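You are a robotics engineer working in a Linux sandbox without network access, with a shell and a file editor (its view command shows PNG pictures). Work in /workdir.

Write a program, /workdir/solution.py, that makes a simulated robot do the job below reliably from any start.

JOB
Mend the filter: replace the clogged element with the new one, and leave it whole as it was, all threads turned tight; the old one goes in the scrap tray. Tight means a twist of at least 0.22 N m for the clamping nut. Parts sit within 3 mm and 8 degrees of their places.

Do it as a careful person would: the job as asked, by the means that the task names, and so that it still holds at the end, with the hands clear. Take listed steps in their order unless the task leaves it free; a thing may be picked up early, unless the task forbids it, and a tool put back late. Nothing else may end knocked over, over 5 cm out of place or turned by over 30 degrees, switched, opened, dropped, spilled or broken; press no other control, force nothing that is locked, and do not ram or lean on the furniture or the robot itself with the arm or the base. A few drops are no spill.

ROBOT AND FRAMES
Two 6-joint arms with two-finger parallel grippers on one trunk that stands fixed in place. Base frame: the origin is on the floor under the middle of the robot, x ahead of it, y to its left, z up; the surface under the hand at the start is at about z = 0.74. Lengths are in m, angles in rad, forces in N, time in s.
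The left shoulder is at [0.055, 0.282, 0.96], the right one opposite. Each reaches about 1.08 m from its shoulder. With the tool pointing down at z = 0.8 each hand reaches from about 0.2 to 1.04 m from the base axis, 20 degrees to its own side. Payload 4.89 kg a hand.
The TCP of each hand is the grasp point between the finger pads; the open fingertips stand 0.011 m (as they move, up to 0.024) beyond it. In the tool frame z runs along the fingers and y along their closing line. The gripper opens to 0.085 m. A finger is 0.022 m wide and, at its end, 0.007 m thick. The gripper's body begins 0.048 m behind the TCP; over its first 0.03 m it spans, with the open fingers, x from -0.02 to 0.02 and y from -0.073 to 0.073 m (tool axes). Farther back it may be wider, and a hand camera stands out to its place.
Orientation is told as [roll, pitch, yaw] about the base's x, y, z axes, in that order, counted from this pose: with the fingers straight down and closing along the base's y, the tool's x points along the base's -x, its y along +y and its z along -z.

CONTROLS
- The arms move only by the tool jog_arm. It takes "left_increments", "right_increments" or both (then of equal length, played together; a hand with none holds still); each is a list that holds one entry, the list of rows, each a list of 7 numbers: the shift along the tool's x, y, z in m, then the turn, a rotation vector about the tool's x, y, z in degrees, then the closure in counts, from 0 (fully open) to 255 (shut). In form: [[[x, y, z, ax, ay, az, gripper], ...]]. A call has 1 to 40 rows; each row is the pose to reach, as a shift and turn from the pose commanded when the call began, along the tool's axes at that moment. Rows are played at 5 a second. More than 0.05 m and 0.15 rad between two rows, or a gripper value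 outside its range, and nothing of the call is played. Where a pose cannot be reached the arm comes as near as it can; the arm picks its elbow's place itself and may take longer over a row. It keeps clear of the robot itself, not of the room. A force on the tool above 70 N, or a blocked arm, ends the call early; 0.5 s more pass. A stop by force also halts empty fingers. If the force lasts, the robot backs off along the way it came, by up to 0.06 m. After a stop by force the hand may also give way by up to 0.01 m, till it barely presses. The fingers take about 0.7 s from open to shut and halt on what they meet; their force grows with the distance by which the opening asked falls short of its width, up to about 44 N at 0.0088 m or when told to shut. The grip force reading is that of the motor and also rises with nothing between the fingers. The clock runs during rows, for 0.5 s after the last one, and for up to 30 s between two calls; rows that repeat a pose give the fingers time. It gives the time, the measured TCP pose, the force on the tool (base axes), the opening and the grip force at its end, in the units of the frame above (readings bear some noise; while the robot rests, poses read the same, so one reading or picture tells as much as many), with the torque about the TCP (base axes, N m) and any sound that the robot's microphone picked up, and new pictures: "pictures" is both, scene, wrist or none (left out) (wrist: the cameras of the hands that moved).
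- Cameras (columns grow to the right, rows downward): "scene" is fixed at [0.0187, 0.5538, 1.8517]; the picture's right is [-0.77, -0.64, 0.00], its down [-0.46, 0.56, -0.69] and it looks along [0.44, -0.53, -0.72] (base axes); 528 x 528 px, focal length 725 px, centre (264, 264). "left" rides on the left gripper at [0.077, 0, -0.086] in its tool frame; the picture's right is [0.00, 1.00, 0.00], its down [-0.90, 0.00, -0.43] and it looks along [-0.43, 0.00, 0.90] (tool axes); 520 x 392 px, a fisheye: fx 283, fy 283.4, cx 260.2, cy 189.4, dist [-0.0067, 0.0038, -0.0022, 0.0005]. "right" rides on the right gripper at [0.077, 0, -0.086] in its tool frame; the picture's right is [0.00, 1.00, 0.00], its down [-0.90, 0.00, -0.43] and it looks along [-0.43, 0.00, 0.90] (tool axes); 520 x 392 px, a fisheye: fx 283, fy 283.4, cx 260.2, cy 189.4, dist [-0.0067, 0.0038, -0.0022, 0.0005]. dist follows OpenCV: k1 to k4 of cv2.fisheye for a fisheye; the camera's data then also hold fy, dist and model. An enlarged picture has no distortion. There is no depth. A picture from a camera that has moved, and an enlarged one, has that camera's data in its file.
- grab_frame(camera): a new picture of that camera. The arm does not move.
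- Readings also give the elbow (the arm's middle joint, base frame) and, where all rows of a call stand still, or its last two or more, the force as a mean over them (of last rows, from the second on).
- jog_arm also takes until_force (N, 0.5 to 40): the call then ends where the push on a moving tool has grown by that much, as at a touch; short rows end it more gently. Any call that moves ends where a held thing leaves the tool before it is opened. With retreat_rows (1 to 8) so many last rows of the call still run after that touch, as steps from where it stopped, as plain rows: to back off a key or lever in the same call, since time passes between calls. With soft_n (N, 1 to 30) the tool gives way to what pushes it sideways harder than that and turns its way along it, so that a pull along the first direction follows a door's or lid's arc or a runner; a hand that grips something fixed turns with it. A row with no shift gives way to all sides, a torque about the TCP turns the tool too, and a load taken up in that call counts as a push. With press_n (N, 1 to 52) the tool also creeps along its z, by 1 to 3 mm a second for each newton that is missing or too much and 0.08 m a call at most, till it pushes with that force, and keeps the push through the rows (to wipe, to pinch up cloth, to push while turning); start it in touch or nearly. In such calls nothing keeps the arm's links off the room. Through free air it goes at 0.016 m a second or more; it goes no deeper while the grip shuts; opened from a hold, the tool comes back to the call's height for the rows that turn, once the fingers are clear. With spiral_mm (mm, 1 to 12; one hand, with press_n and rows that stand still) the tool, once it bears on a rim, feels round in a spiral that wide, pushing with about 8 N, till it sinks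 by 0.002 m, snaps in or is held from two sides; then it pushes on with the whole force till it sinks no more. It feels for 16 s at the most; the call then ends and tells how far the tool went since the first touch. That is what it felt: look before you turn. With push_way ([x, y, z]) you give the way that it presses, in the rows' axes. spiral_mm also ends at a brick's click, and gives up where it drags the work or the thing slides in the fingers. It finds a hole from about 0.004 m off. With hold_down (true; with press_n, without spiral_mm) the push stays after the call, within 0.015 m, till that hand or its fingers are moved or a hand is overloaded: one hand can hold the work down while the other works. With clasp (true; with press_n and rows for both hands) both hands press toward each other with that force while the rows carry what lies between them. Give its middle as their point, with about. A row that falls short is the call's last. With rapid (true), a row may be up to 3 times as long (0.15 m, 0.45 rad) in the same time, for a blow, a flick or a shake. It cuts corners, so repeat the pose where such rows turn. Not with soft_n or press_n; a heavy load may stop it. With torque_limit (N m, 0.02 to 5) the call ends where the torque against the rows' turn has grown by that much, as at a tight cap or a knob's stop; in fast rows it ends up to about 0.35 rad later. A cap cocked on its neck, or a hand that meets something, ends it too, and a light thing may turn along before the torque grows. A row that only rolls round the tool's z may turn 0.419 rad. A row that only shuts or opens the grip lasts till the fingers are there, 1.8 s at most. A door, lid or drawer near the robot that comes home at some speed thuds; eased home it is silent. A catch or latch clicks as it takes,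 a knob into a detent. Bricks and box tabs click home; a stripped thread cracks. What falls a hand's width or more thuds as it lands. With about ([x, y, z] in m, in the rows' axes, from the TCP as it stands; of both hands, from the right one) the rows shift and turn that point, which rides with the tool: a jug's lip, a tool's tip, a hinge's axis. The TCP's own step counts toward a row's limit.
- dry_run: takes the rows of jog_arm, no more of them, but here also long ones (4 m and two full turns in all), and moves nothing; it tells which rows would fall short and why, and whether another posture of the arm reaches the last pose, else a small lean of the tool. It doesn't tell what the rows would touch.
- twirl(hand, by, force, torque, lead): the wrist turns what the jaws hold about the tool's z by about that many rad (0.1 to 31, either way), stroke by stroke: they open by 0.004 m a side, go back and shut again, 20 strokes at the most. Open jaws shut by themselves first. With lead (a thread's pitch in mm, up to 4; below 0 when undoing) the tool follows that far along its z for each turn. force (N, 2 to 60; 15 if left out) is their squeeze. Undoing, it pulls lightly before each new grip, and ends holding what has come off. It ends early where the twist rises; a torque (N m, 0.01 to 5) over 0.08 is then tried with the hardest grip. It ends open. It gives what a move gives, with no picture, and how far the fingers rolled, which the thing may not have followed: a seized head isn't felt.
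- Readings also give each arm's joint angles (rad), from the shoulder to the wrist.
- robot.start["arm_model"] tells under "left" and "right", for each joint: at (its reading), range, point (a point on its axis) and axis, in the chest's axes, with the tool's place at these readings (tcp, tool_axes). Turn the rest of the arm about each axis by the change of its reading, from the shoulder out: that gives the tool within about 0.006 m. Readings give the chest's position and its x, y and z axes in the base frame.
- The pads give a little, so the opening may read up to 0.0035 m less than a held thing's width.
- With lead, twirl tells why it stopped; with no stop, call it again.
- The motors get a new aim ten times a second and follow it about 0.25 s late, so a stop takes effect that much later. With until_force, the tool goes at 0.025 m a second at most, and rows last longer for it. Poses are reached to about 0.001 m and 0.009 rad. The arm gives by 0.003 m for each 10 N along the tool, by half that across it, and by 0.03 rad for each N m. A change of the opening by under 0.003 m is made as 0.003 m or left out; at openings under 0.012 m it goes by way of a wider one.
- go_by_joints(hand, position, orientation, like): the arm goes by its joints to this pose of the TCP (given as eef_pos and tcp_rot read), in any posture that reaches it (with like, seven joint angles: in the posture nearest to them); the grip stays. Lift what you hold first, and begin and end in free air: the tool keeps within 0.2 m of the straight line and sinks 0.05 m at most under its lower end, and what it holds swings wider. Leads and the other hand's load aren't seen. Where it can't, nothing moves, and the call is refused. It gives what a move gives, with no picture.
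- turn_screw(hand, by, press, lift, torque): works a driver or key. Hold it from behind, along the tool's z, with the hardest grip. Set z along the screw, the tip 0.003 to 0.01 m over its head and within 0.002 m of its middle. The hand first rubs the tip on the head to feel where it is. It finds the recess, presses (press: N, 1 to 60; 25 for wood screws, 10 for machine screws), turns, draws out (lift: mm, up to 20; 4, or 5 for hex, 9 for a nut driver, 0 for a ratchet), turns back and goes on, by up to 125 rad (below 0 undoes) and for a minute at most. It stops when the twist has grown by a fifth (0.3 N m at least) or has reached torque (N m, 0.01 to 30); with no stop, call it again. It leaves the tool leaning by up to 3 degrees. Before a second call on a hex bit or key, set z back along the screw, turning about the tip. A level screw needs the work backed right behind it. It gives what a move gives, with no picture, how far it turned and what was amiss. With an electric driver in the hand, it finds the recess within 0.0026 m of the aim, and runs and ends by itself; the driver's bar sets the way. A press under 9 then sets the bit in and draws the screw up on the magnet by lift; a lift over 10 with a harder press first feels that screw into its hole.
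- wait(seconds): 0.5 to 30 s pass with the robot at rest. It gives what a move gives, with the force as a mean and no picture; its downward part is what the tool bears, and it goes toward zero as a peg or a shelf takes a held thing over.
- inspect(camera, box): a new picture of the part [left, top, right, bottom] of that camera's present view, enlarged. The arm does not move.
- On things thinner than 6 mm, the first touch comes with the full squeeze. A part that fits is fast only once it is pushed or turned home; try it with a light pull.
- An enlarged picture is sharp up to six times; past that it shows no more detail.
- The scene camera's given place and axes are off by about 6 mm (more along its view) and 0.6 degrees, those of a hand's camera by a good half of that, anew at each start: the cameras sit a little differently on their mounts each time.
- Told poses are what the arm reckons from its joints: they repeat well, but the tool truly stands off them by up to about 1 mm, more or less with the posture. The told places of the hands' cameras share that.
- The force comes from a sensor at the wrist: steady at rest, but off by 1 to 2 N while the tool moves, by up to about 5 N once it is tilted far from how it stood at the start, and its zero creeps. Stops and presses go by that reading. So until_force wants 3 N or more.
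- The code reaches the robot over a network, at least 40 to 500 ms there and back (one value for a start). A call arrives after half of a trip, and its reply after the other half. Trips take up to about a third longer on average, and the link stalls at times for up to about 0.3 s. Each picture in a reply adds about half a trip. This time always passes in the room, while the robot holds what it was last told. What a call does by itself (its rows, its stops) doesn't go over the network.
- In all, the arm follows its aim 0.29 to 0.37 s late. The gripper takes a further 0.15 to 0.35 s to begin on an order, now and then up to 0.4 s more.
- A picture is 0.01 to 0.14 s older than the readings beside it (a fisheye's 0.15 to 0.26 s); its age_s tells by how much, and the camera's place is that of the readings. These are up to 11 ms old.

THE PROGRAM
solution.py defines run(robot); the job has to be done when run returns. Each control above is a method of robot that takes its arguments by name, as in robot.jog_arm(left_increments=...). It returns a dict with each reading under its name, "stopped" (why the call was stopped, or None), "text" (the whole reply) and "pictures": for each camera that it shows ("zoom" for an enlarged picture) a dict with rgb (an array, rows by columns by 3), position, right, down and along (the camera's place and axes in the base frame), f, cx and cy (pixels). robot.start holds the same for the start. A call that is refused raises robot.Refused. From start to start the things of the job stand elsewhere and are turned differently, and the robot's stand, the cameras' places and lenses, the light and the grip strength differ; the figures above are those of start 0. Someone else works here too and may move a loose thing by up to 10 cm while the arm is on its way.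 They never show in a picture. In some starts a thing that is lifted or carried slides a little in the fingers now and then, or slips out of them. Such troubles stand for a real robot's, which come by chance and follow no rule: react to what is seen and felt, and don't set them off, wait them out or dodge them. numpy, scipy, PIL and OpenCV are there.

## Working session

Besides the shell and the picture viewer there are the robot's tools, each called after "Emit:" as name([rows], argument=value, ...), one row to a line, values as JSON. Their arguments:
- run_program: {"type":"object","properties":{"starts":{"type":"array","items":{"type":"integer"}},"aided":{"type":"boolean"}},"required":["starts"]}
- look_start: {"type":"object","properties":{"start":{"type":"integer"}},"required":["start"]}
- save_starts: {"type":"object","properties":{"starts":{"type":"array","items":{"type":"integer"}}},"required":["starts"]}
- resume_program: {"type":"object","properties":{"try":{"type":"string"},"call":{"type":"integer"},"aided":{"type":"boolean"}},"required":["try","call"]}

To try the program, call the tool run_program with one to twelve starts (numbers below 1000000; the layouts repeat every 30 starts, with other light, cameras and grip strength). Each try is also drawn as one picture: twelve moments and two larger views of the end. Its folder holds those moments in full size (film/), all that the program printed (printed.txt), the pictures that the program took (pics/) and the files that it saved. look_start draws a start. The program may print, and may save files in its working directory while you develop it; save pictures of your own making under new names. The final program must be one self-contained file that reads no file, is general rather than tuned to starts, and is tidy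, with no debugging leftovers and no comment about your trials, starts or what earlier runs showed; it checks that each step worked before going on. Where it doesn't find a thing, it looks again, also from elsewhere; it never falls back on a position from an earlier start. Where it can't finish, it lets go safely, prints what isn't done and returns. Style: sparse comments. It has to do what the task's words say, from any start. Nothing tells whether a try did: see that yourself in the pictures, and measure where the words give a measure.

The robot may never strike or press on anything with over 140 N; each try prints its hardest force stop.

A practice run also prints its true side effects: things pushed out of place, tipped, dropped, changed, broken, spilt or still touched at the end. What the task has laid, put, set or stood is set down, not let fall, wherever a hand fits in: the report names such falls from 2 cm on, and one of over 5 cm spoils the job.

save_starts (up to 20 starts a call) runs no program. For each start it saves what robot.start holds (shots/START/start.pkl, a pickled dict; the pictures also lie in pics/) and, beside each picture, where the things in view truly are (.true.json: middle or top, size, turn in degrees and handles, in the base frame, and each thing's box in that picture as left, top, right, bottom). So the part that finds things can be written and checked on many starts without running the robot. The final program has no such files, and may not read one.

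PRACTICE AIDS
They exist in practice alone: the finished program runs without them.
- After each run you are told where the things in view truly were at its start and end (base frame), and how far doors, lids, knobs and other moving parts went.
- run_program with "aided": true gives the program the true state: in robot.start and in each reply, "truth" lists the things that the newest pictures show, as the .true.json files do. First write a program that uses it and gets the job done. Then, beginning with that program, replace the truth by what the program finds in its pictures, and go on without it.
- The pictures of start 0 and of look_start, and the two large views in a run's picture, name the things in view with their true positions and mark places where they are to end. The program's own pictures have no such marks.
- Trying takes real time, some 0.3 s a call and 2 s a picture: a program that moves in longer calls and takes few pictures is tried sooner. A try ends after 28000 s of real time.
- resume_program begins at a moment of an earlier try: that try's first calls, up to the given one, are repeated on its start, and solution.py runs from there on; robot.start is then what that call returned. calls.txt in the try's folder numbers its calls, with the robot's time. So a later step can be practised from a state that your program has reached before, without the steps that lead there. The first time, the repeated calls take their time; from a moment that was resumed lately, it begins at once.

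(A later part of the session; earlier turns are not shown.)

```bash
cd /workdir && cat src/g_plan.py src/h_job.py
```

```text
# ---------------------------------------------------------------- planning

MOST_TILT = np.radians(63)
SLANTS = np.radians([0, 30, 45, 60, 90, 120, 135, 150, 180])
NEUTRAL = Pose(np.zeros(3), down())


class Planner:
    """Chooses ways, grasps and places that keep clear of the things on the bench."""

    def __init__(self, bench, arms):
        self.bench = bench
        self.other = dict(zip(arms, arms[::-1]))
        self.failed = []

    def room(self, poses, points):
        return self.bench.room(np.array([pose.place(points) for pose in poses]))

    def follow(self, arm, angles, poses, links=True):
        """The joint angles after these poses; None if one is out of reach or brings a link too near a thing."""
        for pose in poses:
            angles = arm.chain.solve(angles, pose)
            if angles is None or links and not self.links_clear(arm, angles):
                return None
        return angles

    def links_clear(self, arm, angles):
        links = arm.chain.links(angles)
        apart = np.linalg.norm(links[:, None] - self.other[arm].at_home, axis=-1).min()
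        return self.bench.room(links) > 0.065 and apart > 0.16

    def reach(self, arm, start, angles, goal):
        """Whether the tool must roll the long way to the goal, and the joint angles there; None if out of reach."""
        for long_way in (False, True):
            there = self.follow(arm, angles, start.steps_to(goal, 0.08, long_way), links=False)
            if there is not None:
                return (long_way, there) if self.follow(arm, there, [goal]) is not None else None
        return None

    def route(self, arm, goal, opening=None):
        """Poses that lead up, over whatever is in the way, and down to the goal; or None."""
        start, way = arm.aim, self.reach(arm, arm.aim, arm.angles, goal)
        if way is None:
            return None
        points = hand_points(min(max(arm.width, opening or 0), 0.085))
        if arm.held:
            points = np.vstack([points, arm.held.skin()[0][::3]])
        near_start, near_goal = (min(0.018, self.room([pose], points) - 0.003) for pose in (start, goal))
        for height in np.arange(min(start.position[2], goal.position[2]), self.bench.table + 0.5, 0.02):
            up, over = (pose.at_height(max(height, pose.position[2])) for pose in (start, goal))
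            swept = np.array([pose.place(points) for pose in up.steps_to(over, 0.025, way[0])])
            low = swept[..., 2].min() < self.bench.table + COVER.height + 0.01
            if self.bench.room(swept) < 0.018 or low and norm((over.position - up.position)[:2]) > 0.03:
                continue
            poses = start.steps_to(up, 0.04) + up.steps_to(over, 0.04, way[0]) + over.steps_to(goal, 0.04)
            if (self.room(start.steps_to(up, 0.015), points) < near_start
                    or self.room(over.steps_to(goal, 0.015), points) < near_goal):
                return None
            if self.follow(arm, arm.angles, poses) is not None:
                return poses
        return None

    def grasps(self, part, slant):
        """Clear (pose, opening) pairs, best first, with the fingers at that angle to the part's axis."""
        body, options = part.body, []
        pinch = np.interp(slant, np.radians([60, 120]), part.band[::-1])
        depth = part.depth - 0.003 * (slant > 0)
        shut, (u, v) = hand_points(part.width), across(body.axis)
        opened = {gap: hand_points(part.width + gap) for gap in (0.022, 0.012)}
        ends = [body, body.reversed()] if part.two_ended else [body]
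        for end, spin, sign in itertools.product(ends, np.arange(24) * np.pi / 12, (1, -1) if slant else (1,)):
            y = np.cos(spin) * u + np.sin(spin) * v
            z = sign * np.sin(slant) * np.cross(end.axis, y) - np.cos(slant) * end.axis
            if angle_between(z, -EZ) > MOST_TILT:
                continue
            pose = Pose(end.foot + end.axis * pinch - z * depth, np.c_[np.cross(y, z), y, z])
            sunk = self.bench.table + 1.5 * MM - pose.place(shut)[:, 2].min()
            if sunk > 0.011:
                continue
            for gap, rise in itertools.product(opened, (0, 0.002)):
                grasp = pose.shifted(EZ * (max(sunk, 0) + rise))
                if self.room([grasp.backed(d) for d in (0, 0.015, 0.03, 0.05)], opened[gap]) > 0.003:
                    beside = self.bench.distance(grasp.place(opened[gap]), but=part).min()
                    cost = 0.003 * grasp.turn_to(NEUTRAL) + 0.03 * abs(y[2]) - min(beside, 0.02) - gap
                    cost += 0.1 * sum(is_alike(grasp, other) for other in self.failed)
                    options.append((cost, grasp, part.width + gap, end))
                    break
        return [option[1:] for option in sorted(options, key=lambda option: option[0])]

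    def landings(self, part, held, spot, near=NEUTRAL, drop=0.009):
        """Clear tool poses that rest the held part on a spot, as upright as the grasp allows."""
        slant = angle_between(held.axis, -EZ)
        axis = EZ if slant < MOST_TILT else EX if slant < np.pi / 2 + MOST_TILT else -EZ
        rotation = turn_onto(held.axis, axis)
        if axis is EX:
            rotation = turn(EX * -np.arctan2(rotation[1, 2], -rotation[2, 2])) @ rotation
        shut, opened = hand_points(part.width), hand_points(part.width + 0.02)
        turned = [Pose(np.zeros(3), turn(EZ * yaw) @ rotation) for yaw in np.arange(24) * np.pi / 12]
        for pose in sorted(turned, key=near.turn_to):
            body = pose.carry(held)
            pose = pose.shifted(body.resting(spot).foot - body.foot)
            sunk = spot[2] + MM - pose.place(shut)[:, 2].min()
            if sunk > drop:
                return
            if self.bench.distance(body.resting(spot + EZ * 0.02).skin()[0], but=part).min() > 0.008:
                pose = pose.shifted(EZ * max(sunk, 0))
                points = np.array([pose.backed(d).place(opened) for d in (0.005, 0.03, 0.06)])
                if self.bench.distance(points, but=part).min() > 0.005:
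                    yield pose

    def spots(self, part, roomy):
        """Free places in front of the filter that both hands reach, best first."""
        origin = self.bench.filter.origin
        spots = origin + grid(np.arange(-0.27, 0.01, 0.02), spaced(0.2, 0.02), [0])
        free = self.bench.distance(spots + EZ * 0.01, but=part)
        cost = np.linalg.norm(spots - origin + [0.15, 0.04, 0], axis=1) + 5 * np.maximum(0.085 + 0.05 * roomy - free, 0)
        chosen = []
        for i in np.argsort(cost):
            if free[i] > 0.06 and all(norm(spots[i] - other) > 0.06 for other in chosen):
                chosen.append(spots[i])
        return chosen[:8]

    def grasp(self, arms, part):
        """The most upright grasp that an arm can make and from which it can put the part down again."""
        for slant in SLANTS:
            options, spots = self.grasps(part, slant), self.spots(part, slant > 0)[:3]
            for arm, (pose, opening, end) in itertools.product(arms, options[:12]):
                way = self.reach(arm, arm.aim, arm.angles, pose)
                above_it = pose.backed(standoff(pose, end))
                if way is None or self.route(arm, above_it, opening) is None:
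                    continue
                landings = (landing for spot in spots
                            for landing in itertools.islice(self.landings(part, pose.relate(end), spot), 8))
                if any(self.reach(arm, pose, way[1], landing) for landing in landings):
                    part.body = end
                    return arm, pose, opening
        raise OutOfReach(f'no hand can get at the {part.name}')


def is_alike(grasp, other):
    return norm(grasp.position - other.position) < 0.01 and abs(grasp.rotation[:, 1] @ other.rotation[:, 1]) > 0.85


def standoff(pose, body):
    """How far the tool backs off from a grasp to have its fingertips well clear of the body."""
    return 0.045 - ((body.skin()[0] - pose.position) @ pose.pointing).min()


# ---------------------------------------------------------------- the job

PITCH = 1.25
THREAD_ENGAGED = 0.007
SNUG = 0.15
TWISTS = (0.55, 0.35)


class Job:
    def __init__(self, robot):
        self.robot, self.bench = robot, Bench()
        self.arms = self.right, self.left = Arm(robot, 'right'), Arm(robot, 'left')
        self.plan = Planner(self.bench, self.arms)
        self.last_seen = {}

    # ---- moving

    def arms_for(self, point):
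        return [self.left, self.right] if point[1] > 0.12 else [self.right, self.left]

    def travel(self, arm, goal, opening=None):
        """Go to the goal with the other arm out of the way; False if there is no way there."""
        poses = self.plan.route(arm, goal, opening)
        if poses is None:
            return False
        if goal is not arm.home:
            self.go_home(self.plan.other[arm])
        if not arm.play(poses + poses[-1:], opening):
            raise Setback(f'the {arm.side} arm was held up: {arm.stopped}')
        return True

    def go_home(self, arm):
        if norm(arm.pose.position - arm.home.position) > 0.01 and not self.travel(arm, arm.home):
            arm.go(arm.aim.at_height(arm.home.position[2]))
            self.travel(arm, arm.home)

    def release(self, arm, distance):
        opening = min(arm.part.width + 0.02, 0.085) if arm.part else arm.width + 0.02 * (arm.grip == 255)
        arm.part = arm.held = None
        arm.set_fingers(opening)
        arm.go(arm.aim.backed(distance), 0.02)

    # ---- looking

    def lookouts(self, near):
        """Pictures from high above a place, then from all round it."""
        for offset in ((-0.06, 0), (0.1, 0), (0.03, 0.18), (0.03, -0.18), (-0.2, 0), (-0.15, 0.28), (-0.15, -0.28),
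                       (0.15, 0.3), (0.15, -0.3)):
            stand = at_height(np.clip(near[:2] + offset, [0.36, -0.34], [0.85, 0.45]), self.bench.table + 0.33)
            for arm in self.arms_for(stand):
                if self.travel(arm, Pose(stand, down()), 0.085):
                    yield arm.picture()
                    break

    def survey(self):
        """Find the filter, the tray and the leaflet."""
        bench, arms = self.bench, (self.right, self.left)
        views = [arm.view_of(self.robot.start['pictures'][arm.side]) for arm in arms]
        for arm, view in zip(arms, views):
            pixels = view.project(grid(np.arange(0.3, 0.7, 0.01), spaced(0.4, 0.01), [bench.table]))
            arm.wood = view.wood = np.median(sample(view.rgb, pixels[sample(view.open, pixels) > 0.99]), axis=0)
        middle = np.array([0.68, 0, bench.table])
        for x, y in ((0.55, 0.18), (0.7, 0.22), (0.45, 0.25), (0.6, 0.32), (None, None)):
            found = [kind.find(views, middle, 0.36) for kind in (Filter, Tray, Leaflet)]
            if min(score for _, score in found) > 0.55 or x is None:
                break
            for arm, side in zip(arms, (-1, 1)):
                arm.go(Pose([x, side * y, bench.table + 0.4], down()))
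            views = [arm.picture() for arm in arms]
        bench.filter, bench.tray, bench.leaflet = (thing if score > 0.5 else None for thing, score in found)
        if bench.filter is None or bench.tray is None:
            raise Trouble('the filter or the scrap tray is not to be seen')
        bench.surroundings = Surroundings(bench.filter)
        self.note_whole_filter()

    def note_whole_filter(self):
        for part in self.bench.parts:
            if part is not self.bench.new:
                part.body = self.bench.seated(part)

    def gauge(self, arm):
        """Measure how the arm's camera sits and where this arm finds the filter."""
        bench, filter_ = self.bench, self.bench.filter
        height = Filter.NUT_SEAT + NUT.height
        for rise in (0.04, 0.05, 0.06):
            views = []
            for yaw in (-1.7, 1.7, 0):
                if self.travel(arm, Pose(filter_.origin + EZ * (height + rise), down(yaw)), 0.085):
                    views.append(arm.close_up(filter_.origin + EZ * 0.1, 0.078))
            mount, found, score = calibrate(views, filter_) if len(views) > 1 else (None, None, 0)
            if score > 0.5:
                break
        else:
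            raise Trouble(f'the {arm.side} hand cannot make out the filter')
        top = found.origin + EZ * (height + fingertip(0))
        arm.go(Pose(top + EZ * 0.015, down()), opening=0)
        if arm.shift(-EZ * 0.03, 0.0012, until_force=3):
            raise Trouble('the clamping nut is not where it was seen')
        error = arm.pose.position[2] - top[2]
        arm.shift(EZ * 0.03)
        arm.mount = mount + np.r_[EZ * error @ views[-1].told_axes, 0, 0, 0]
        return Filter(found.origin + EZ * error, found.yaw)

    def get_bearings(self):
        bench = self.bench
        self.survey()
        bench.filter = self.gauge(self.left)
        bench.table = bench.filter.origin[2]
        self.note_whole_filter()
        self.right.bias = bench.filter.origin - self.gauge(self.right).origin
        view = next(self.lookouts(bench.filter.origin))
        for name in ('tray', 'leaflet'):
            thing = getattr(bench, name)
            if thing:
                found, score = thing.find([view], at_height(thing.origin, bench.table), 0.03)
                setattr(bench, name, found if score > 0.6 else thing)

    def confirm(self, arm, part):
        """Look closely at where the part should be and note how it lies; its body is None if it isn't there."""
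        body = part.body
        view = arm.close_up(body.middle, part.shape.size + 0.016)
        if self.bench.on_rod(body):
            shifts = grid(spaced(0.003, 0.001), spaced(0.003, 0.001), spaced(0.009, 0.0015))
            guesses, spread = [body], STACKED
        else:
            shifts, spread = grid(spaced(0.014, 0.0014), spaced(0.014, 0.0014), [0]), RESTING
            yaws = spaced(0.24, 0.08) if np.sin(body.tilt) > 0.3 else [0]
            guesses = [body.moved(0.0, turn(EZ * yaw), body.middle) for yaw in yaws]
        found, edges, colour = fit(part, [view], guesses, shifts, 0.0014, spread)[0]
        self.last_seen[part] = body.middle
        part.body = found if convincing(edges, colour) else None
        return part.body is not None

    def close_ups(self, part, point, height):
        """Enlarged pictures of a place from two sides."""
        views, yaws = [], []
        for rise, arm, yaw in itertools.product((0, 0.05, 0.11, 0.19), self.arms_for(point), (0, 1.3, -1.3, 2.3, -2.3)):
            pose = Pose(at_height(point, height + rise), down(yaw))
            sight = np.linspace(pose.place(np.array([0.077, 0, -0.086])), point, 30)[:-4]
            if (len(views) < 2 and yaw not in yaws and self.plan.room([pose], hand_points(0.085)) > 0.02
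                    and self.bench.distance(sight).min() > 0.003 and self.travel(arm, pose, 0.085)):
                views.append(arm.close_up(point, part.shape.size + 0.045))
< truncated lines 291-313 >
... in fit(part, views, guesses, shifts, step, LOOSE, count=8):
                if convincing(edges, colour) and bench.bears(body, part):
                    return self.squared(part, body, views)
        return None

    def squared(self, part, body, views):
        """The body in the stable pose on the table that it is next to, if the pictures agree."""
        tilt = min(part.tilts, key=lambda stable: abs(stable - body.tilt))
        if abs(tilt - body.tilt) > 0.1 or abs(body.lowest() - self.bench.table) > 0.003:
            return body
        axis = unit(at_height(body.axis, 0)) * np.sin(tilt) + EZ * np.cos(tilt)
        stable = Body(part.shape, body.foot, axis).resting(at_height(body.middle, self.bench.table))
        stable, score = refine(stable, views, RESTING, np.eye(3), stable.middle)
        return stable if score > refine(body, views, LOOSE, np.eye(3), body.middle)[1] - 0.05 else body

    def examine_rod(self, part):
        """The part's pose if it sits or hangs on the rod; else None."""
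        seat = self.bench.seated(part)
        tip = self.bench.filter.origin + EZ * Filter.ROD
        views = self.close_ups(part, seat.foot + EZ * part.shape.height, tip[2] + 0.06)
        leans = [np.zeros(3)] + [0.12 * level(a) for a in np.arange(8) * np.pi / 4]
        guesses = [seat.moved(0.0, turn(lean), seat.middle) for lean in leans]
        shifts = grid(spaced(0.006, 0.002), spaced(0.006, 0.002), np.arange(0, 0.04, 0.002))
        for body, edges, colour in fit(part, views, guesses, shifts, 0.002, LOOSE, count=3) if views else ():
            if convincing(edges, colour) and self.bench.on_rod(body) and body.foot[2] > seat.foot[2] - 0.003:
                return Body(part.shape, body.foot) if body.tilt < 0.05 else body
        return None

    def sightings(self, part):
        """The part's pose, or None, for each place that is looked at, beginning where it was last seen."""
        bench, tried = self.bench, []
        near = at_height(self.last_seen.get(part, bench.filter.origin + EY * 0.14), bench.table)
        if norm(near - bench.filter.origin) < 0.09:
            yield self.examine_rod(part)
        for view in self.lookouts(near):
            places = sorted(blobs(view, part, bench), key=lambda blob: norm(blob[1] - near) / 0.3 - np.log(blob[0]))
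            for point in [point for _, point in places if all(norm(point - other) > 0.025 for other in tried)][:2]:
                tried.append(point)
                yield self.examine(part, point)

    def find(self, part):
        part.body = None
        part.body = next(filter(None, self.sightings(part)), None)
        return part.body is not None

    def take_stock(self, lost):
        """Look for the lost part and for all that it may have knocked, the tallest first."""
        for part in sorted(self.bench.parts, key=lambda part: -part.shape.height):
            if part is lost or part.body and not self.bench.on_rod(part.body):
                self.find(part)

    def see_held(self, arm):
        """Measure how the part sits in the fingers."""
        body = arm.pose.carry(arm.held)
        view = arm.close_up(body.middle, arm.part.shape.size + 0.012)
        arm.held = arm.pose.relate(fit_held(arm.part, body, arm.pose, view))

    def look_down_on(self, arm, point):
        """A picture from straight above the point, whatever the hand holds; None if there is no way there."""
        for rise, yaw in itertools.product((0.19, 0.25, 0.31), (0, 0.8, -0.8)):
            pose = Pose(point + level(yaw) * 0.06 + EZ * rise, down(yaw))
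            points = np.vstack([hand_points(0.085), *([arm.held.skin()[0]] if arm.held else [])])
            if self.plan.room([pose], points) > 0.02 and self.travel(arm, pose):
                return arm.picture()
        return None

    # ---- handling

    def take(self, part, goal):
        """Grip the part and lift it clear, if possible with an arm that reaches the goal."""
        for _ in range(5):
            if part.body is None:
                self.take_stock(part)
            if part.body is None:
                raise Trouble(f'the {part.name} is not to be found')
            arms = sorted(self.arms_for(part.body.middle), key=lambda arm: not self.reaches(arm, goal))
            arm, pose, opening = self.plan.grasp(arms, part)
            planned, distance = part.body, standoff(pose, part.body)
            self.travel(arm, pose.backed(distance), opening)
            if not self.confirm(arm, part):
                continue
            body = part.body if part.body.axis @ planned.axis > 0 else part.body.reversed()
            if norm(body.middle - planned.middle) < 0.004 and angle_between(body.axis, planned.axis) < 0.1:
                break
        else:
            raise Setback(f'the {part.name} does not stay in one place')
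        rotation = turn_onto(planned.axis, body.axis) if body.tilt > 0.05 else np.eye(3)
        pose = Pose(body.middle + rotation @ (pose.position - planned.middle), rotation @ pose.rotation)
        on_rod = self.bench.on_rod(body)
        arm.settle(pose.backed(distance))
        arrived = arm.shift(pose.pointing * distance, 0.005, until_force=6)
        arrived = arrived or norm(arm.pose.position - pose.position) < 0.003
        if arrived and on_rod and part is self.bench.nut:
            self.unscrew(arm, pose)
        elif arrived:
            arm.set_fingers(0)
        part.body = None
        if not arrived or abs(arm.width - part.width) > 0.004:
            self.plan.failed.append(pose)
            arm.set_fingers(opening)
            arm.go(arm.aim.backed(distance), 0.02)
            raise Setback(f'the fingers did not get the {part.name}')
        held = pose.relate(body)
        arm.part, arm.held = part, held.moved(-EY * held.middle[1])
        self.lift(arm, on_rod)
        return arm

    def reaches(self, arm, point):
        return self.plan.reach(arm, arm.aim, arm.angles, Pose(point + EZ * 0.25, down())) is not None

    def lift(self, arm, on_rod):
        foot, before = arm.pose.carry(arm.held).foot, arm.aim
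        rise = self.bench.filter.origin[2] + Filter.ROD + 0.02 - foot[2] if on_rod else 0.03
        if not arm.shift(EZ * rise, 0.02, until_force=20):
            name = arm.part.name
            arm.go(before, 0.005, until_force=20)
            self.release(arm, 0.06)
            raise Setback(f'the {name} is caught')

    def set_down(self, arm, spot):
        """Rest the held part on the spot and let it go; False if the hand cannot get there."""
        part = arm.part
        landings = itertools.islice(self.plan.landings(part, arm.held, spot, drop=0.011), 12)
        if not any(self.travel(arm, landing.shifted(EZ * 0.055)) for landing in landings):
            return False
        self.see_held(arm)
        landing = next(self.plan.landings(part, arm.held, spot, arm.aim, drop=0.015), None)
        if landing is None or landing.turn_to(arm.aim) > 0.7:
            return False
        arm.go(landing.shifted(EZ * 0.05), 0.02)
        if arm.shift(-EZ * 0.07, 0.0025, until_force=3.5) or arm.pose.position[2] > landing.position[2] + 0.012:
            arm.go(landing.shifted(EZ * 0.06), 0.02)
            return False
        body = arm.pose.carry(arm.held)
        self.release(arm, standoff(arm.pose, body))
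        part.body = body.resting(at_height(body.middle, spot[2]))
        if not self.confirm(arm, part):
            raise Setback(f'the {part.name} did not stay where it was put')
        return True

    def park(self, arm):
        """Put the held part on a bare place of the table."""
        part = arm.part
        for spot in self.plan.spots(part, not is_square(arm.held)):
            view = self.look_down_on(arm, spot)
            if view and is_bare(view, spot) and self.set_down(arm, spot):
                return
        raise Trouble(f'there is no free place for the {part.name}')

    def find_tray(self, arm):
        bench = self.bench
        for offset in ((0, 0, 0), (0, 0.08, 0.05), (-0.1, 0, 0.05), (0, -0.1, 0.05), (-0.15, 0.1, 0.1)):
            view = self.look_down_on(arm, bench.tray.origin + offset)
            tray, score = Tray.find([view], bench.tray.origin, 0.14) if view else (None, 0)
            if score > 0.62:
                bench.tray = tray
                return tray
        raise Trouble('the scrap tray is not to be found')

    def scrap(self, arm):
        part = arm.part
        if not self.set_down(arm, self.find_tray(arm).origin + EZ * Tray.FLOOR):
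            self.park(arm)
        if not self.find_tray(arm).holds(part.body):
            raise Setback(f'the {part.name} is not in the tray')

    def slip_on(self, arm, rest):
        """Lower the held part over the rod until its foot is as high as rest; False if it won't go."""
        origin = self.bench.filter.origin
        foot = origin + EZ * (Filter.ROD + 0.01)
        for _ in range(3):
            if not self.travel(arm, pose_holding(arm.held, down(), foot + EZ * 0.015)):
                return False
            self.see_held(arm)
            if not is_square(arm.held):
                return False
            arm.settle(pose_holding(arm.held, turn_onto(down() @ arm.held.axis, EZ) @ down(), foot))
            for felt in range(3):
                arm.shift(EZ * (rest - 0.006 - arm.pose.carry(arm.held).foot[2]), 0.004, until_force=6)
                if arm.pose.carry(arm.held).foot[2] < rest + 0.0025:
                    return True
                if felt < 2:
                    arm.play([arm.aim] * 2, press_n=8, spiral_mm=3, push_way=list(map(float, -arm.aim.rotation[2])))
            self.lift(arm, True)
        return False

    def put_on(self, arm):
        """Put the held part in its place on the filter."""
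        part, seat = arm.part, self.bench.seated(arm.part)
        is_nut = part is self.bench.nut
        if not self.slip_on(arm, seat.foot[2] + THREAD_ENGAGED * is_nut):
            self.park(arm)
            raise Setback(f'the {part.name} does not go on')
        distance = standoff(arm.pose, arm.pose.carry(arm.held))
        if is_nut:
            self.screw_down(arm)
        self.release(arm, distance)
        part.body = seat
        if not self.confirm(arm, part) or norm(part.body.foot - seat.foot) > 0.002:
            raise Setback(f'the {part.name} is not on its seat')
        part.body = seat
        if is_nut and not self.tighten(arm):
            raise Setback('the clamping nut does not come tight')

    # ---- the nut

    def unscrew(self, arm, pose):
        turned = 0.0
        for _ in range(8):
            turned += arm.twirl(by=-31, lead=-PITCH, torque=1.0)
            if 'still held' in arm.stopped or 'nothing' in arm.stopped:
                return
            self.follow_nut(arm, pose.position + EZ * min(turned * PITCH * MM / 2 / np.pi, THREAD_ENGAGED))
        raise Trouble('the clamping nut does not come off')

    def screw_down(self, arm):
        start, turned = arm.pose.position, 0.0
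        self.last_seen[arm.part] = start
        arm.part = arm.held = None
        for _ in range(8):
            turned += arm.twirl(by=31, lead=PITCH, torque=SNUG)
            if 'twist' in arm.stopped or 'nothing' in arm.stopped:
                return
            self.follow_nut(arm, start - EZ * min(turned * PITCH * MM / 2 / np.pi, THREAD_ENGAGED))

    def follow_nut(self, arm, position):
        arm.settle(Pose(position, turn_onto(arm.aim.pointing, -EZ) @ arm.aim.rotation), 0.7 * MM)

    def tighten(self, arm):
        """Ease the nut, so that the twist is measured from rest, and turn it home slowly; False if it never holds."""
        nut = self.bench.nut
        grip = Pose(nut.body.foot + EZ * (nut.band[0] + nut.depth), down(0.4))
        if not self.travel(arm, grip.backed(0.035), nut.width + 0.02):
            return False
        arm.settle(grip.backed(0.035))
        arm.shift(-EZ * 0.035, 0.005, until_force=6)
        arm.set_fingers(0)
        arm.roll(-0.4, 5)
        # A weak grip slides before it reaches the first twist, and then still proves the second.
        tight = any(not arm.roll(1.2, 40, torque_limit=twist) and 'torque' in arm.stopped for twist in TWISTS)
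        self.release(arm, 0.05)
        return tight

    # ---- the steps

    def bring(self, part, deliver, goal):
        """Take the part and deliver it. A part that lies askew is first stood up; one that is lost is searched for."""
        for _ in range(16):
            try:
                self.free_hands()
                arm = self.take(part, goal)
                if is_square(arm.held) and self.reaches(arm, goal):
                    return deliver(arm)
            except Setback as setback:
                print(f'Trying again: {setback}.')
        raise Trouble(f'the {part.name} could not be brought to its place')

    def free_hands(self):
        for arm in self.arms:
            if arm.has_lost():
                self.last_seen[arm.part] = arm.pose.position
                self.release(arm, 0.06)
            elif arm.part:
                self.park(arm)

    def is_scrapped(self):
        old = self.bench.old
        self.find_tray(self.right)
        return self.find(old) and self.bench.tray.holds(old.body)

    def mend(self):
        bench = self.bench
        self.get_bearings()
        if not self.find(bench.new):
            raise Trouble('the new element is not to be found')
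        rod = bench.filter.origin
        for part in (bench.nut, bench.washer, bench.cover, bench.retainer):
            self.bring(part, self.park, rod)
        try:
            self.bring(bench.old, self.scrap, bench.tray.origin)
        except OutOfReach:
            if not bench.tray.holds(bench.old.body):
                raise
        for part in (bench.new, bench.retainer, bench.cover, bench.washer, bench.nut):
            self.bring(part, self.put_on, rod)
        if not self.is_scrapped():
            self.bring(bench.old, self.scrap, bench.tray.origin)

    def let_go(self):
        for arm in self.arms:
            with contextlib.suppress(Setback, self.robot.Refused):
                if arm.part:
                    arm.shift(-EZ * (arm.pose.position[2] - self.bench.table), 0.004, until_force=4)
                    self.release(arm, 0.08)
            arm.part = arm.held = None
            with contextlib.suppress(Setback, self.robot.Refused):
                self.go_home(arm)


def is_square(held):
    return angle_between(held.axis, -EZ) < 0.3


def is_bare(view, spot):
    points = grid(spaced(0.05, 0.002), spaced(0.05, 0.002), [0])
    pixels = view.project(spot + points[np.linalg.norm(points, axis=1) < 0.05])
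    seen = sample(view.open, pixels)
    return seen.mean() > 0.3 and sample(view.colour('wood'), pixels).sum() > 0.97 * seen.sum()


def run(robot):
    job = Job(robot)
    try:
        job.mend()
        print('The filter is mended.')
    except (Trouble, Setback, robot.Refused) as trouble:
        print(f'Not done: {trouble}.')
    job.let_go()
```

```bash
cd /workdir && sed -n 135,175p src/h_job.py; cat src/d_world.py
```

```text
        """Enlarged pictures of a place from two sides."""
        views, yaws = [], []
        for rise, arm, yaw in itertools.product((0, 0.05, 0.11, 0.19), self.arms_for(point), (0, 1.3, -1.3, 2.3, -2.3)):
            pose = Pose(at_height(point, height + rise), down(yaw))
            sight = np.linspace(pose.place(np.array([0.077, 0, -0.086])), point, 30)[:-4]
            if (len(views) < 2 and yaw not in yaws and self.plan.room([pose], hand_points(0.085)) > 0.02
                    and self.bench.distance(sight).min() > 0.003 and self.travel(arm, pose, 0.085)):
                views.append(arm.close_up(point, part.shape.size + 0.045))
                yaws.append(yaw)
        return views

    def examine(self, part, point):
        """The part's pose if it rests near that point, in any way; else None."""
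        bench, shape = self.bench, part.shape
        views = self.close_ups(part, point, bench.table + 2 * shape.size + 0.06)
        if not views:
            return None
        floors = [0, Filter.PLATE, Filter.BLOCK] if bench.filter.distance(point) < 0.04 else [0]
        step, eye = max(0.002, shape.size / 16), views[0].eye
        shifts = grid(spaced(0.04, step), spaced(0.04, step), [0])
        for tilts in (part.tilts, np.radians([20, 40, 60, 75] + [105, 120, 140, 160] * (not part.two_ended))):
            guesses = []
            for tilt, floor in itertools.product(tilts, floors):
                count = max(1, round(np.sin(tilt) * np.pi * shape.size / step))
                yaws = np.arange(count) * np.pi / count * (1 if part.two_ended and np.cos(tilt) < 0.01 else 2)
                for yaw in yaws:
                    body = Body(shape, point, level(yaw) * np.sin(tilt) + EZ * np.cos(tilt))
                    body = body.resting(at_height(point, bench.table + floor))
                    along_sight = (point - eye) * (body.middle - point)[2] / (point - eye)[2]
                    guesses.append(body.moved(at_height(along_sight, 0)))
            for body, edges, colour in fit(part, views, guesses, shifts, step, LOOSE, count=8):
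                if convincing(edges, colour) and bench.bears(body, part):
                    return self.squared(part, body, views)
        return None

    def squared(self, part, body, views):
        """The body in the stable pose on the table that it is next to, if the pictures agree."""
        tilt = min(part.tilts, key=lambda stable: abs(stable - body.tilt))
        if abs(tilt - body.tilt) > 0.1 or abs(body.lowest() - self.bench.table) > 0.003:
            return body
        axis = unit(at_height(body.axis, 0)) * np.sin(tilt) + EZ * np.cos(tilt)
# ---------------------------------------------------------------- the things on the table

def border(half_x, half_y, z, step):
    return np.vstack([grid(spaced(half_x, step), [-half_y, half_y], [z]),
                      grid([-half_x, half_x], spaced(half_y, step), [z])])


class Fixture:
    """A thing that stands on the table. Its marks are points of its own frame with the colour seen there."""

    MARKS, YAWS = [], spaced(np.pi / 2, 0.13)

    def __init__(self, origin, yaw):
        self.origin, self.yaw, self.frame = origin, yaw, turn(EZ * yaw)

    def local(self, points):
        return (points - self.origin) @ self.frame

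    @classmethod
    def find(cls, views, around, reach):
        """The best match within reach of a place on the table, and its score."""
        origin, yaw = around, 0.0
        for step, yaws in ((0.01, cls.YAWS), (0.004, cls.YAWS), (0.0015, None)):
            origins = origin + grid(spaced(reach, step), spaced(reach, step), [0])
            yaws = yaw + spaced(0.08, 0.016) if yaws is None else yaws
            scores = cls.scores(views, origins, yaws, step)
            i, j = np.unravel_index(scores.argmax(), scores.shape)
            origin, yaw, reach = origins[j], yaws[i], 2.5 * step
        return cls(origin, yaw), float(scores.max())

    @classmethod
    def scores(cls, views, origins, yaws, step):
        product = 1.0
        for colour, points in cls.MARKS:
            sums = np.zeros((len(yaws), len(origins), 2))
            for view in views:
                blur = 0.4 * step * view.scale(origins.mean(axis=0)) + 0.7
                image = cv2.GaussianBlur(np.dstack([view.colour(colour), view.open]), (0, 0), blur)
                for i, yaw in enumerate(yaws):
                    sums[i] += sample(image, view.project(origins[:, None] + points @ turn(EZ * yaw).T)).mean(axis=1)
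            product = product * (sums[..., 0] + 0.05) / (sums[..., 1] + 0.15)
        return product ** (1 / len(cls.MARKS))


class Filter(Fixture):
    PLATE, BLOCK, ROD, NUT_SEAT = 0.0066, 0.042, 0.161, 0.145
    MARKS = [('green', np.vstack([circle(0.02, z, 4) for z in (0.06, 0.085, 0.11)])),
             ('black', circle(0.012, 0.17, 6)),
             ('teal', np.vstack([grid([-0.041, 0.041], spaced(0.04, 0.04), [PLATE]),
                                 grid([-0.02, 0.02], [-0.062, 0.062], [PLATE])])),
             ('wood', border(0.056, 0.078, 0, 0.04))]

    def distance(self, points):
        q = self.local(points)
        r = np.hypot(q[..., 0], q[..., 1])
        return np.minimum.reduce([box_distance(q, 0, [0.046, 0.068, 0.008]),
                                  box_distance(q, 0, [0.033, 0.033, self.BLOCK]),
                                  box_distance(q, 0, [0.01, 0.062, 0.034]),
                                  box_distance(np.abs(q), [0.036, 0.058, 0], [0.007, 0.007, 0.014]),
                                  np.maximum(r - 0.022, q[..., 2] - 0.048),
                                  np.maximum(r - 0.01, q[..., 2] - 0.056),
                                  np.maximum(r - 0.004, q[..., 2] - self.ROD)])

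    def edges(self, eye):
        """The edges of the plate, its bolts, the cover and the nut while the filter is whole."""
        cover, nut = Body(COVER, self.origin + EZ * self.BLOCK), Body(NUT, self.origin + EZ * self.NUT_SEAT)
        points, tangents = [], []
        for sign in (-1, 1):
            for out, along, half, length in ((EX, EY, 0.046, 0.062), (EY, EX, 0.068, 0.04)):
                z = self.PLATE if sign * self.local(eye) @ out < half else 0
                points.append(sign * half * out + z * EZ + spaced(length, 0.002)[:, None] * along)
                tangents.append(np.tile(along, (len(points[-1]), 1)))
            for y in (-0.058, 0.058):
                points.append([sign * 0.036, y, 0] + circle(0.0071, 0.0089, 32))
                tangents.append(np.cross(EZ, circle(1, 0, 32)))
        plate = self.origin + np.vstack(points) @ self.frame.T, np.vstack(tangents) @ self.frame.T
        points, tangents = (np.vstack(rows) for rows in zip(plate, cover.edges(eye), nut.edges(eye)))
        seen = in_sight(points, eye, lambda p: np.minimum.reduce([
            box_distance(self.local(p), EZ * 0.028, [0.033, 0.033, 0.014]), cover.distance(p), nut.distance(p)]))
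        return points[seen], tangents[seen]


class Tray(Fixture):
    FLOOR, RIM = 0.004, 0.035
    MARKS = [('red', border(0.05, 0.065, RIM, 0.03)), ('red', border(0.045, 0.06, FLOOR, 0.03)),
             ('wood', border(0.066, 0.081, RIM / 2, 0.03))]

    def distance(self, points):
        q = self.local(points)
        return np.maximum(box_distance(q, 0, [0.056, 0.071, self.RIM]),
                          -box_distance(q, EZ * (1 + self.FLOOR), [0.049, 0.064, 1]))

    def holds(self, body):
        return box_distance(self.local(at_height(body.middle, body.lowest())), 0, [0.05, 0.065, 0.02]) < 0


class Leaflet(Fixture):
    """An A-frame card; its origin is the middle of its front edge."""

    YAWS = spaced(0.6, 0.1)
    SLOPE = np.array([0.124, 0, 0.265])
    MARKS = [('white', grid([0], spaced(0.2, 0.04), [0]) + SLOPE * 0.04),
             ('white', grid([-0.204, 0.204], [0.05, 0.15, 0.25]) @ [EY, SLOPE]),
             ('wood', grid([-0.008], spaced(0.2, 0.04), [0])),
             ('wood', grid([0, 0.01], [-0.22, 0.22], [0]))]

    def distance(self, points):
        q = self.local(points)
        front = q @ unit(np.cross(self.SLOPE, EY))
        return np.maximum.reduce([front, q[..., 0] - 0.195, np.abs(q[..., 1]) - 0.21, q[..., 2] - self.SLOPE[2]]) - 0.003


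class Surroundings:
    """The walls and the other work on the bench. The filter is bolted down, so it tells where they are."""

    BACK, RIGHT = 0.38, -0.61
    CLUTTER = [([0.4, -0.6, 0], [0.11, 0.31, 0.2]), ([0.4, 0.8, 0], [0.13, 0.37, 0.2]),
               ([0.4, 0.9, 0], [0.23, 0.29, 0.28]), ([0, 0.9, 0], [0.4, 0.36, 0.1])]

    def __init__(self, filter_):
        self.origin = filter_.origin

    def distance(self, points):
        q = points - self.origin
        return np.minimum.reduce([self.BACK - q[..., 0], q[..., 1] - self.RIGHT,
                                  *(box_distance(q, middle, half) for middle, half in self.CLUTTER)])


class Part:
    """A loose part. It is gripped within its band of heights, that deep beyond the TCP when taken from above."""

    def __init__(self, name, shape, colour, seat, band, depth, tilts):
        self.name, self.shape, self.colour = name, shape, colour
        self.seat, self.band, self.depth = seat, band, depth
        self.tilts = np.radians(tilts)
        self.two_ended = 180 not in tilts
        self.width = 2 * shape.radius
        self.body = None


class Bench:
    """What is known of the table and the things on it."""

    def __init__(self):
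        self.table = TABLE_ABOUT
        self.filter = self.tray = self.leaflet = self.surroundings = None
        self.nut = Part('clamping nut', NUT, 'black', Filter.NUT_SEAT, (0.0165, 0.0165), 0.011, (0, 50, 90, 180))
        self.washer = Part('sealing washer', WASHER, 'steel', 0.136, (0.0045, 0.0045), 0.021, (0, 90))
        self.cover = Part('cover', COVER, 'green', Filter.BLOCK, (0.02, 0.074), 0.009, (0, 90, 180))
        self.retainer = Part('retainer', RETAINER, 'brown', 0.106, (0.011, 0.011), 0.02, (0, 90, 143, 180))
        self.old = Part('clogged element', ELEMENT, 'brown', 0.048, (0.012, 0.053), 0.02, (0, 90))
        self.new = Part('new element', ELEMENT, 'steel', 0.048, (0.012, 0.053), 0.02, (0, 90))
        self.parts = [self.nut, self.washer, self.cover, self.retainer, self.old, self.new]

    def seated(self, part):
        return Body(part.shape, self.filter.origin + EZ * part.seat)

    def on_rod(self, body):
        off = body.foot - self.filter.origin
        return norm(off[:2]) < 0.008 and off[2] > 0.03 and body.tilt < 0.5

    def things(self, but=None):
        bodies = [part.body for part in self.parts if part is not but]
        return [thing for thing in (self.filter, self.tray, self.leaflet, self.surroundings, *bodies) if thing]

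    def distance(self, points, but=None):
        """How far the points are from the nearest thing on the table."""
        return np.minimum.reduce([np.ones(points.shape[:-1])] + [thing.distance(points) for thing in self.things(but)])

    def room(self, points):
        """The least clearance of these points; the table may come a little nearer than the things."""
        return min(self.distance(points).min(), points[..., 2].min() - self.table + 0.003)

    def bears(self, body, part):
        """Whether a body could rest like that: on something, and not sunk in the table or the filter."""
        points = body.skin()[0]
        gap = min(self.filter.distance(points).min(), body.lowest() - self.table)
        return gap > -0.005 and min(gap, self.distance(points, but=part).min()) < 0.005
```

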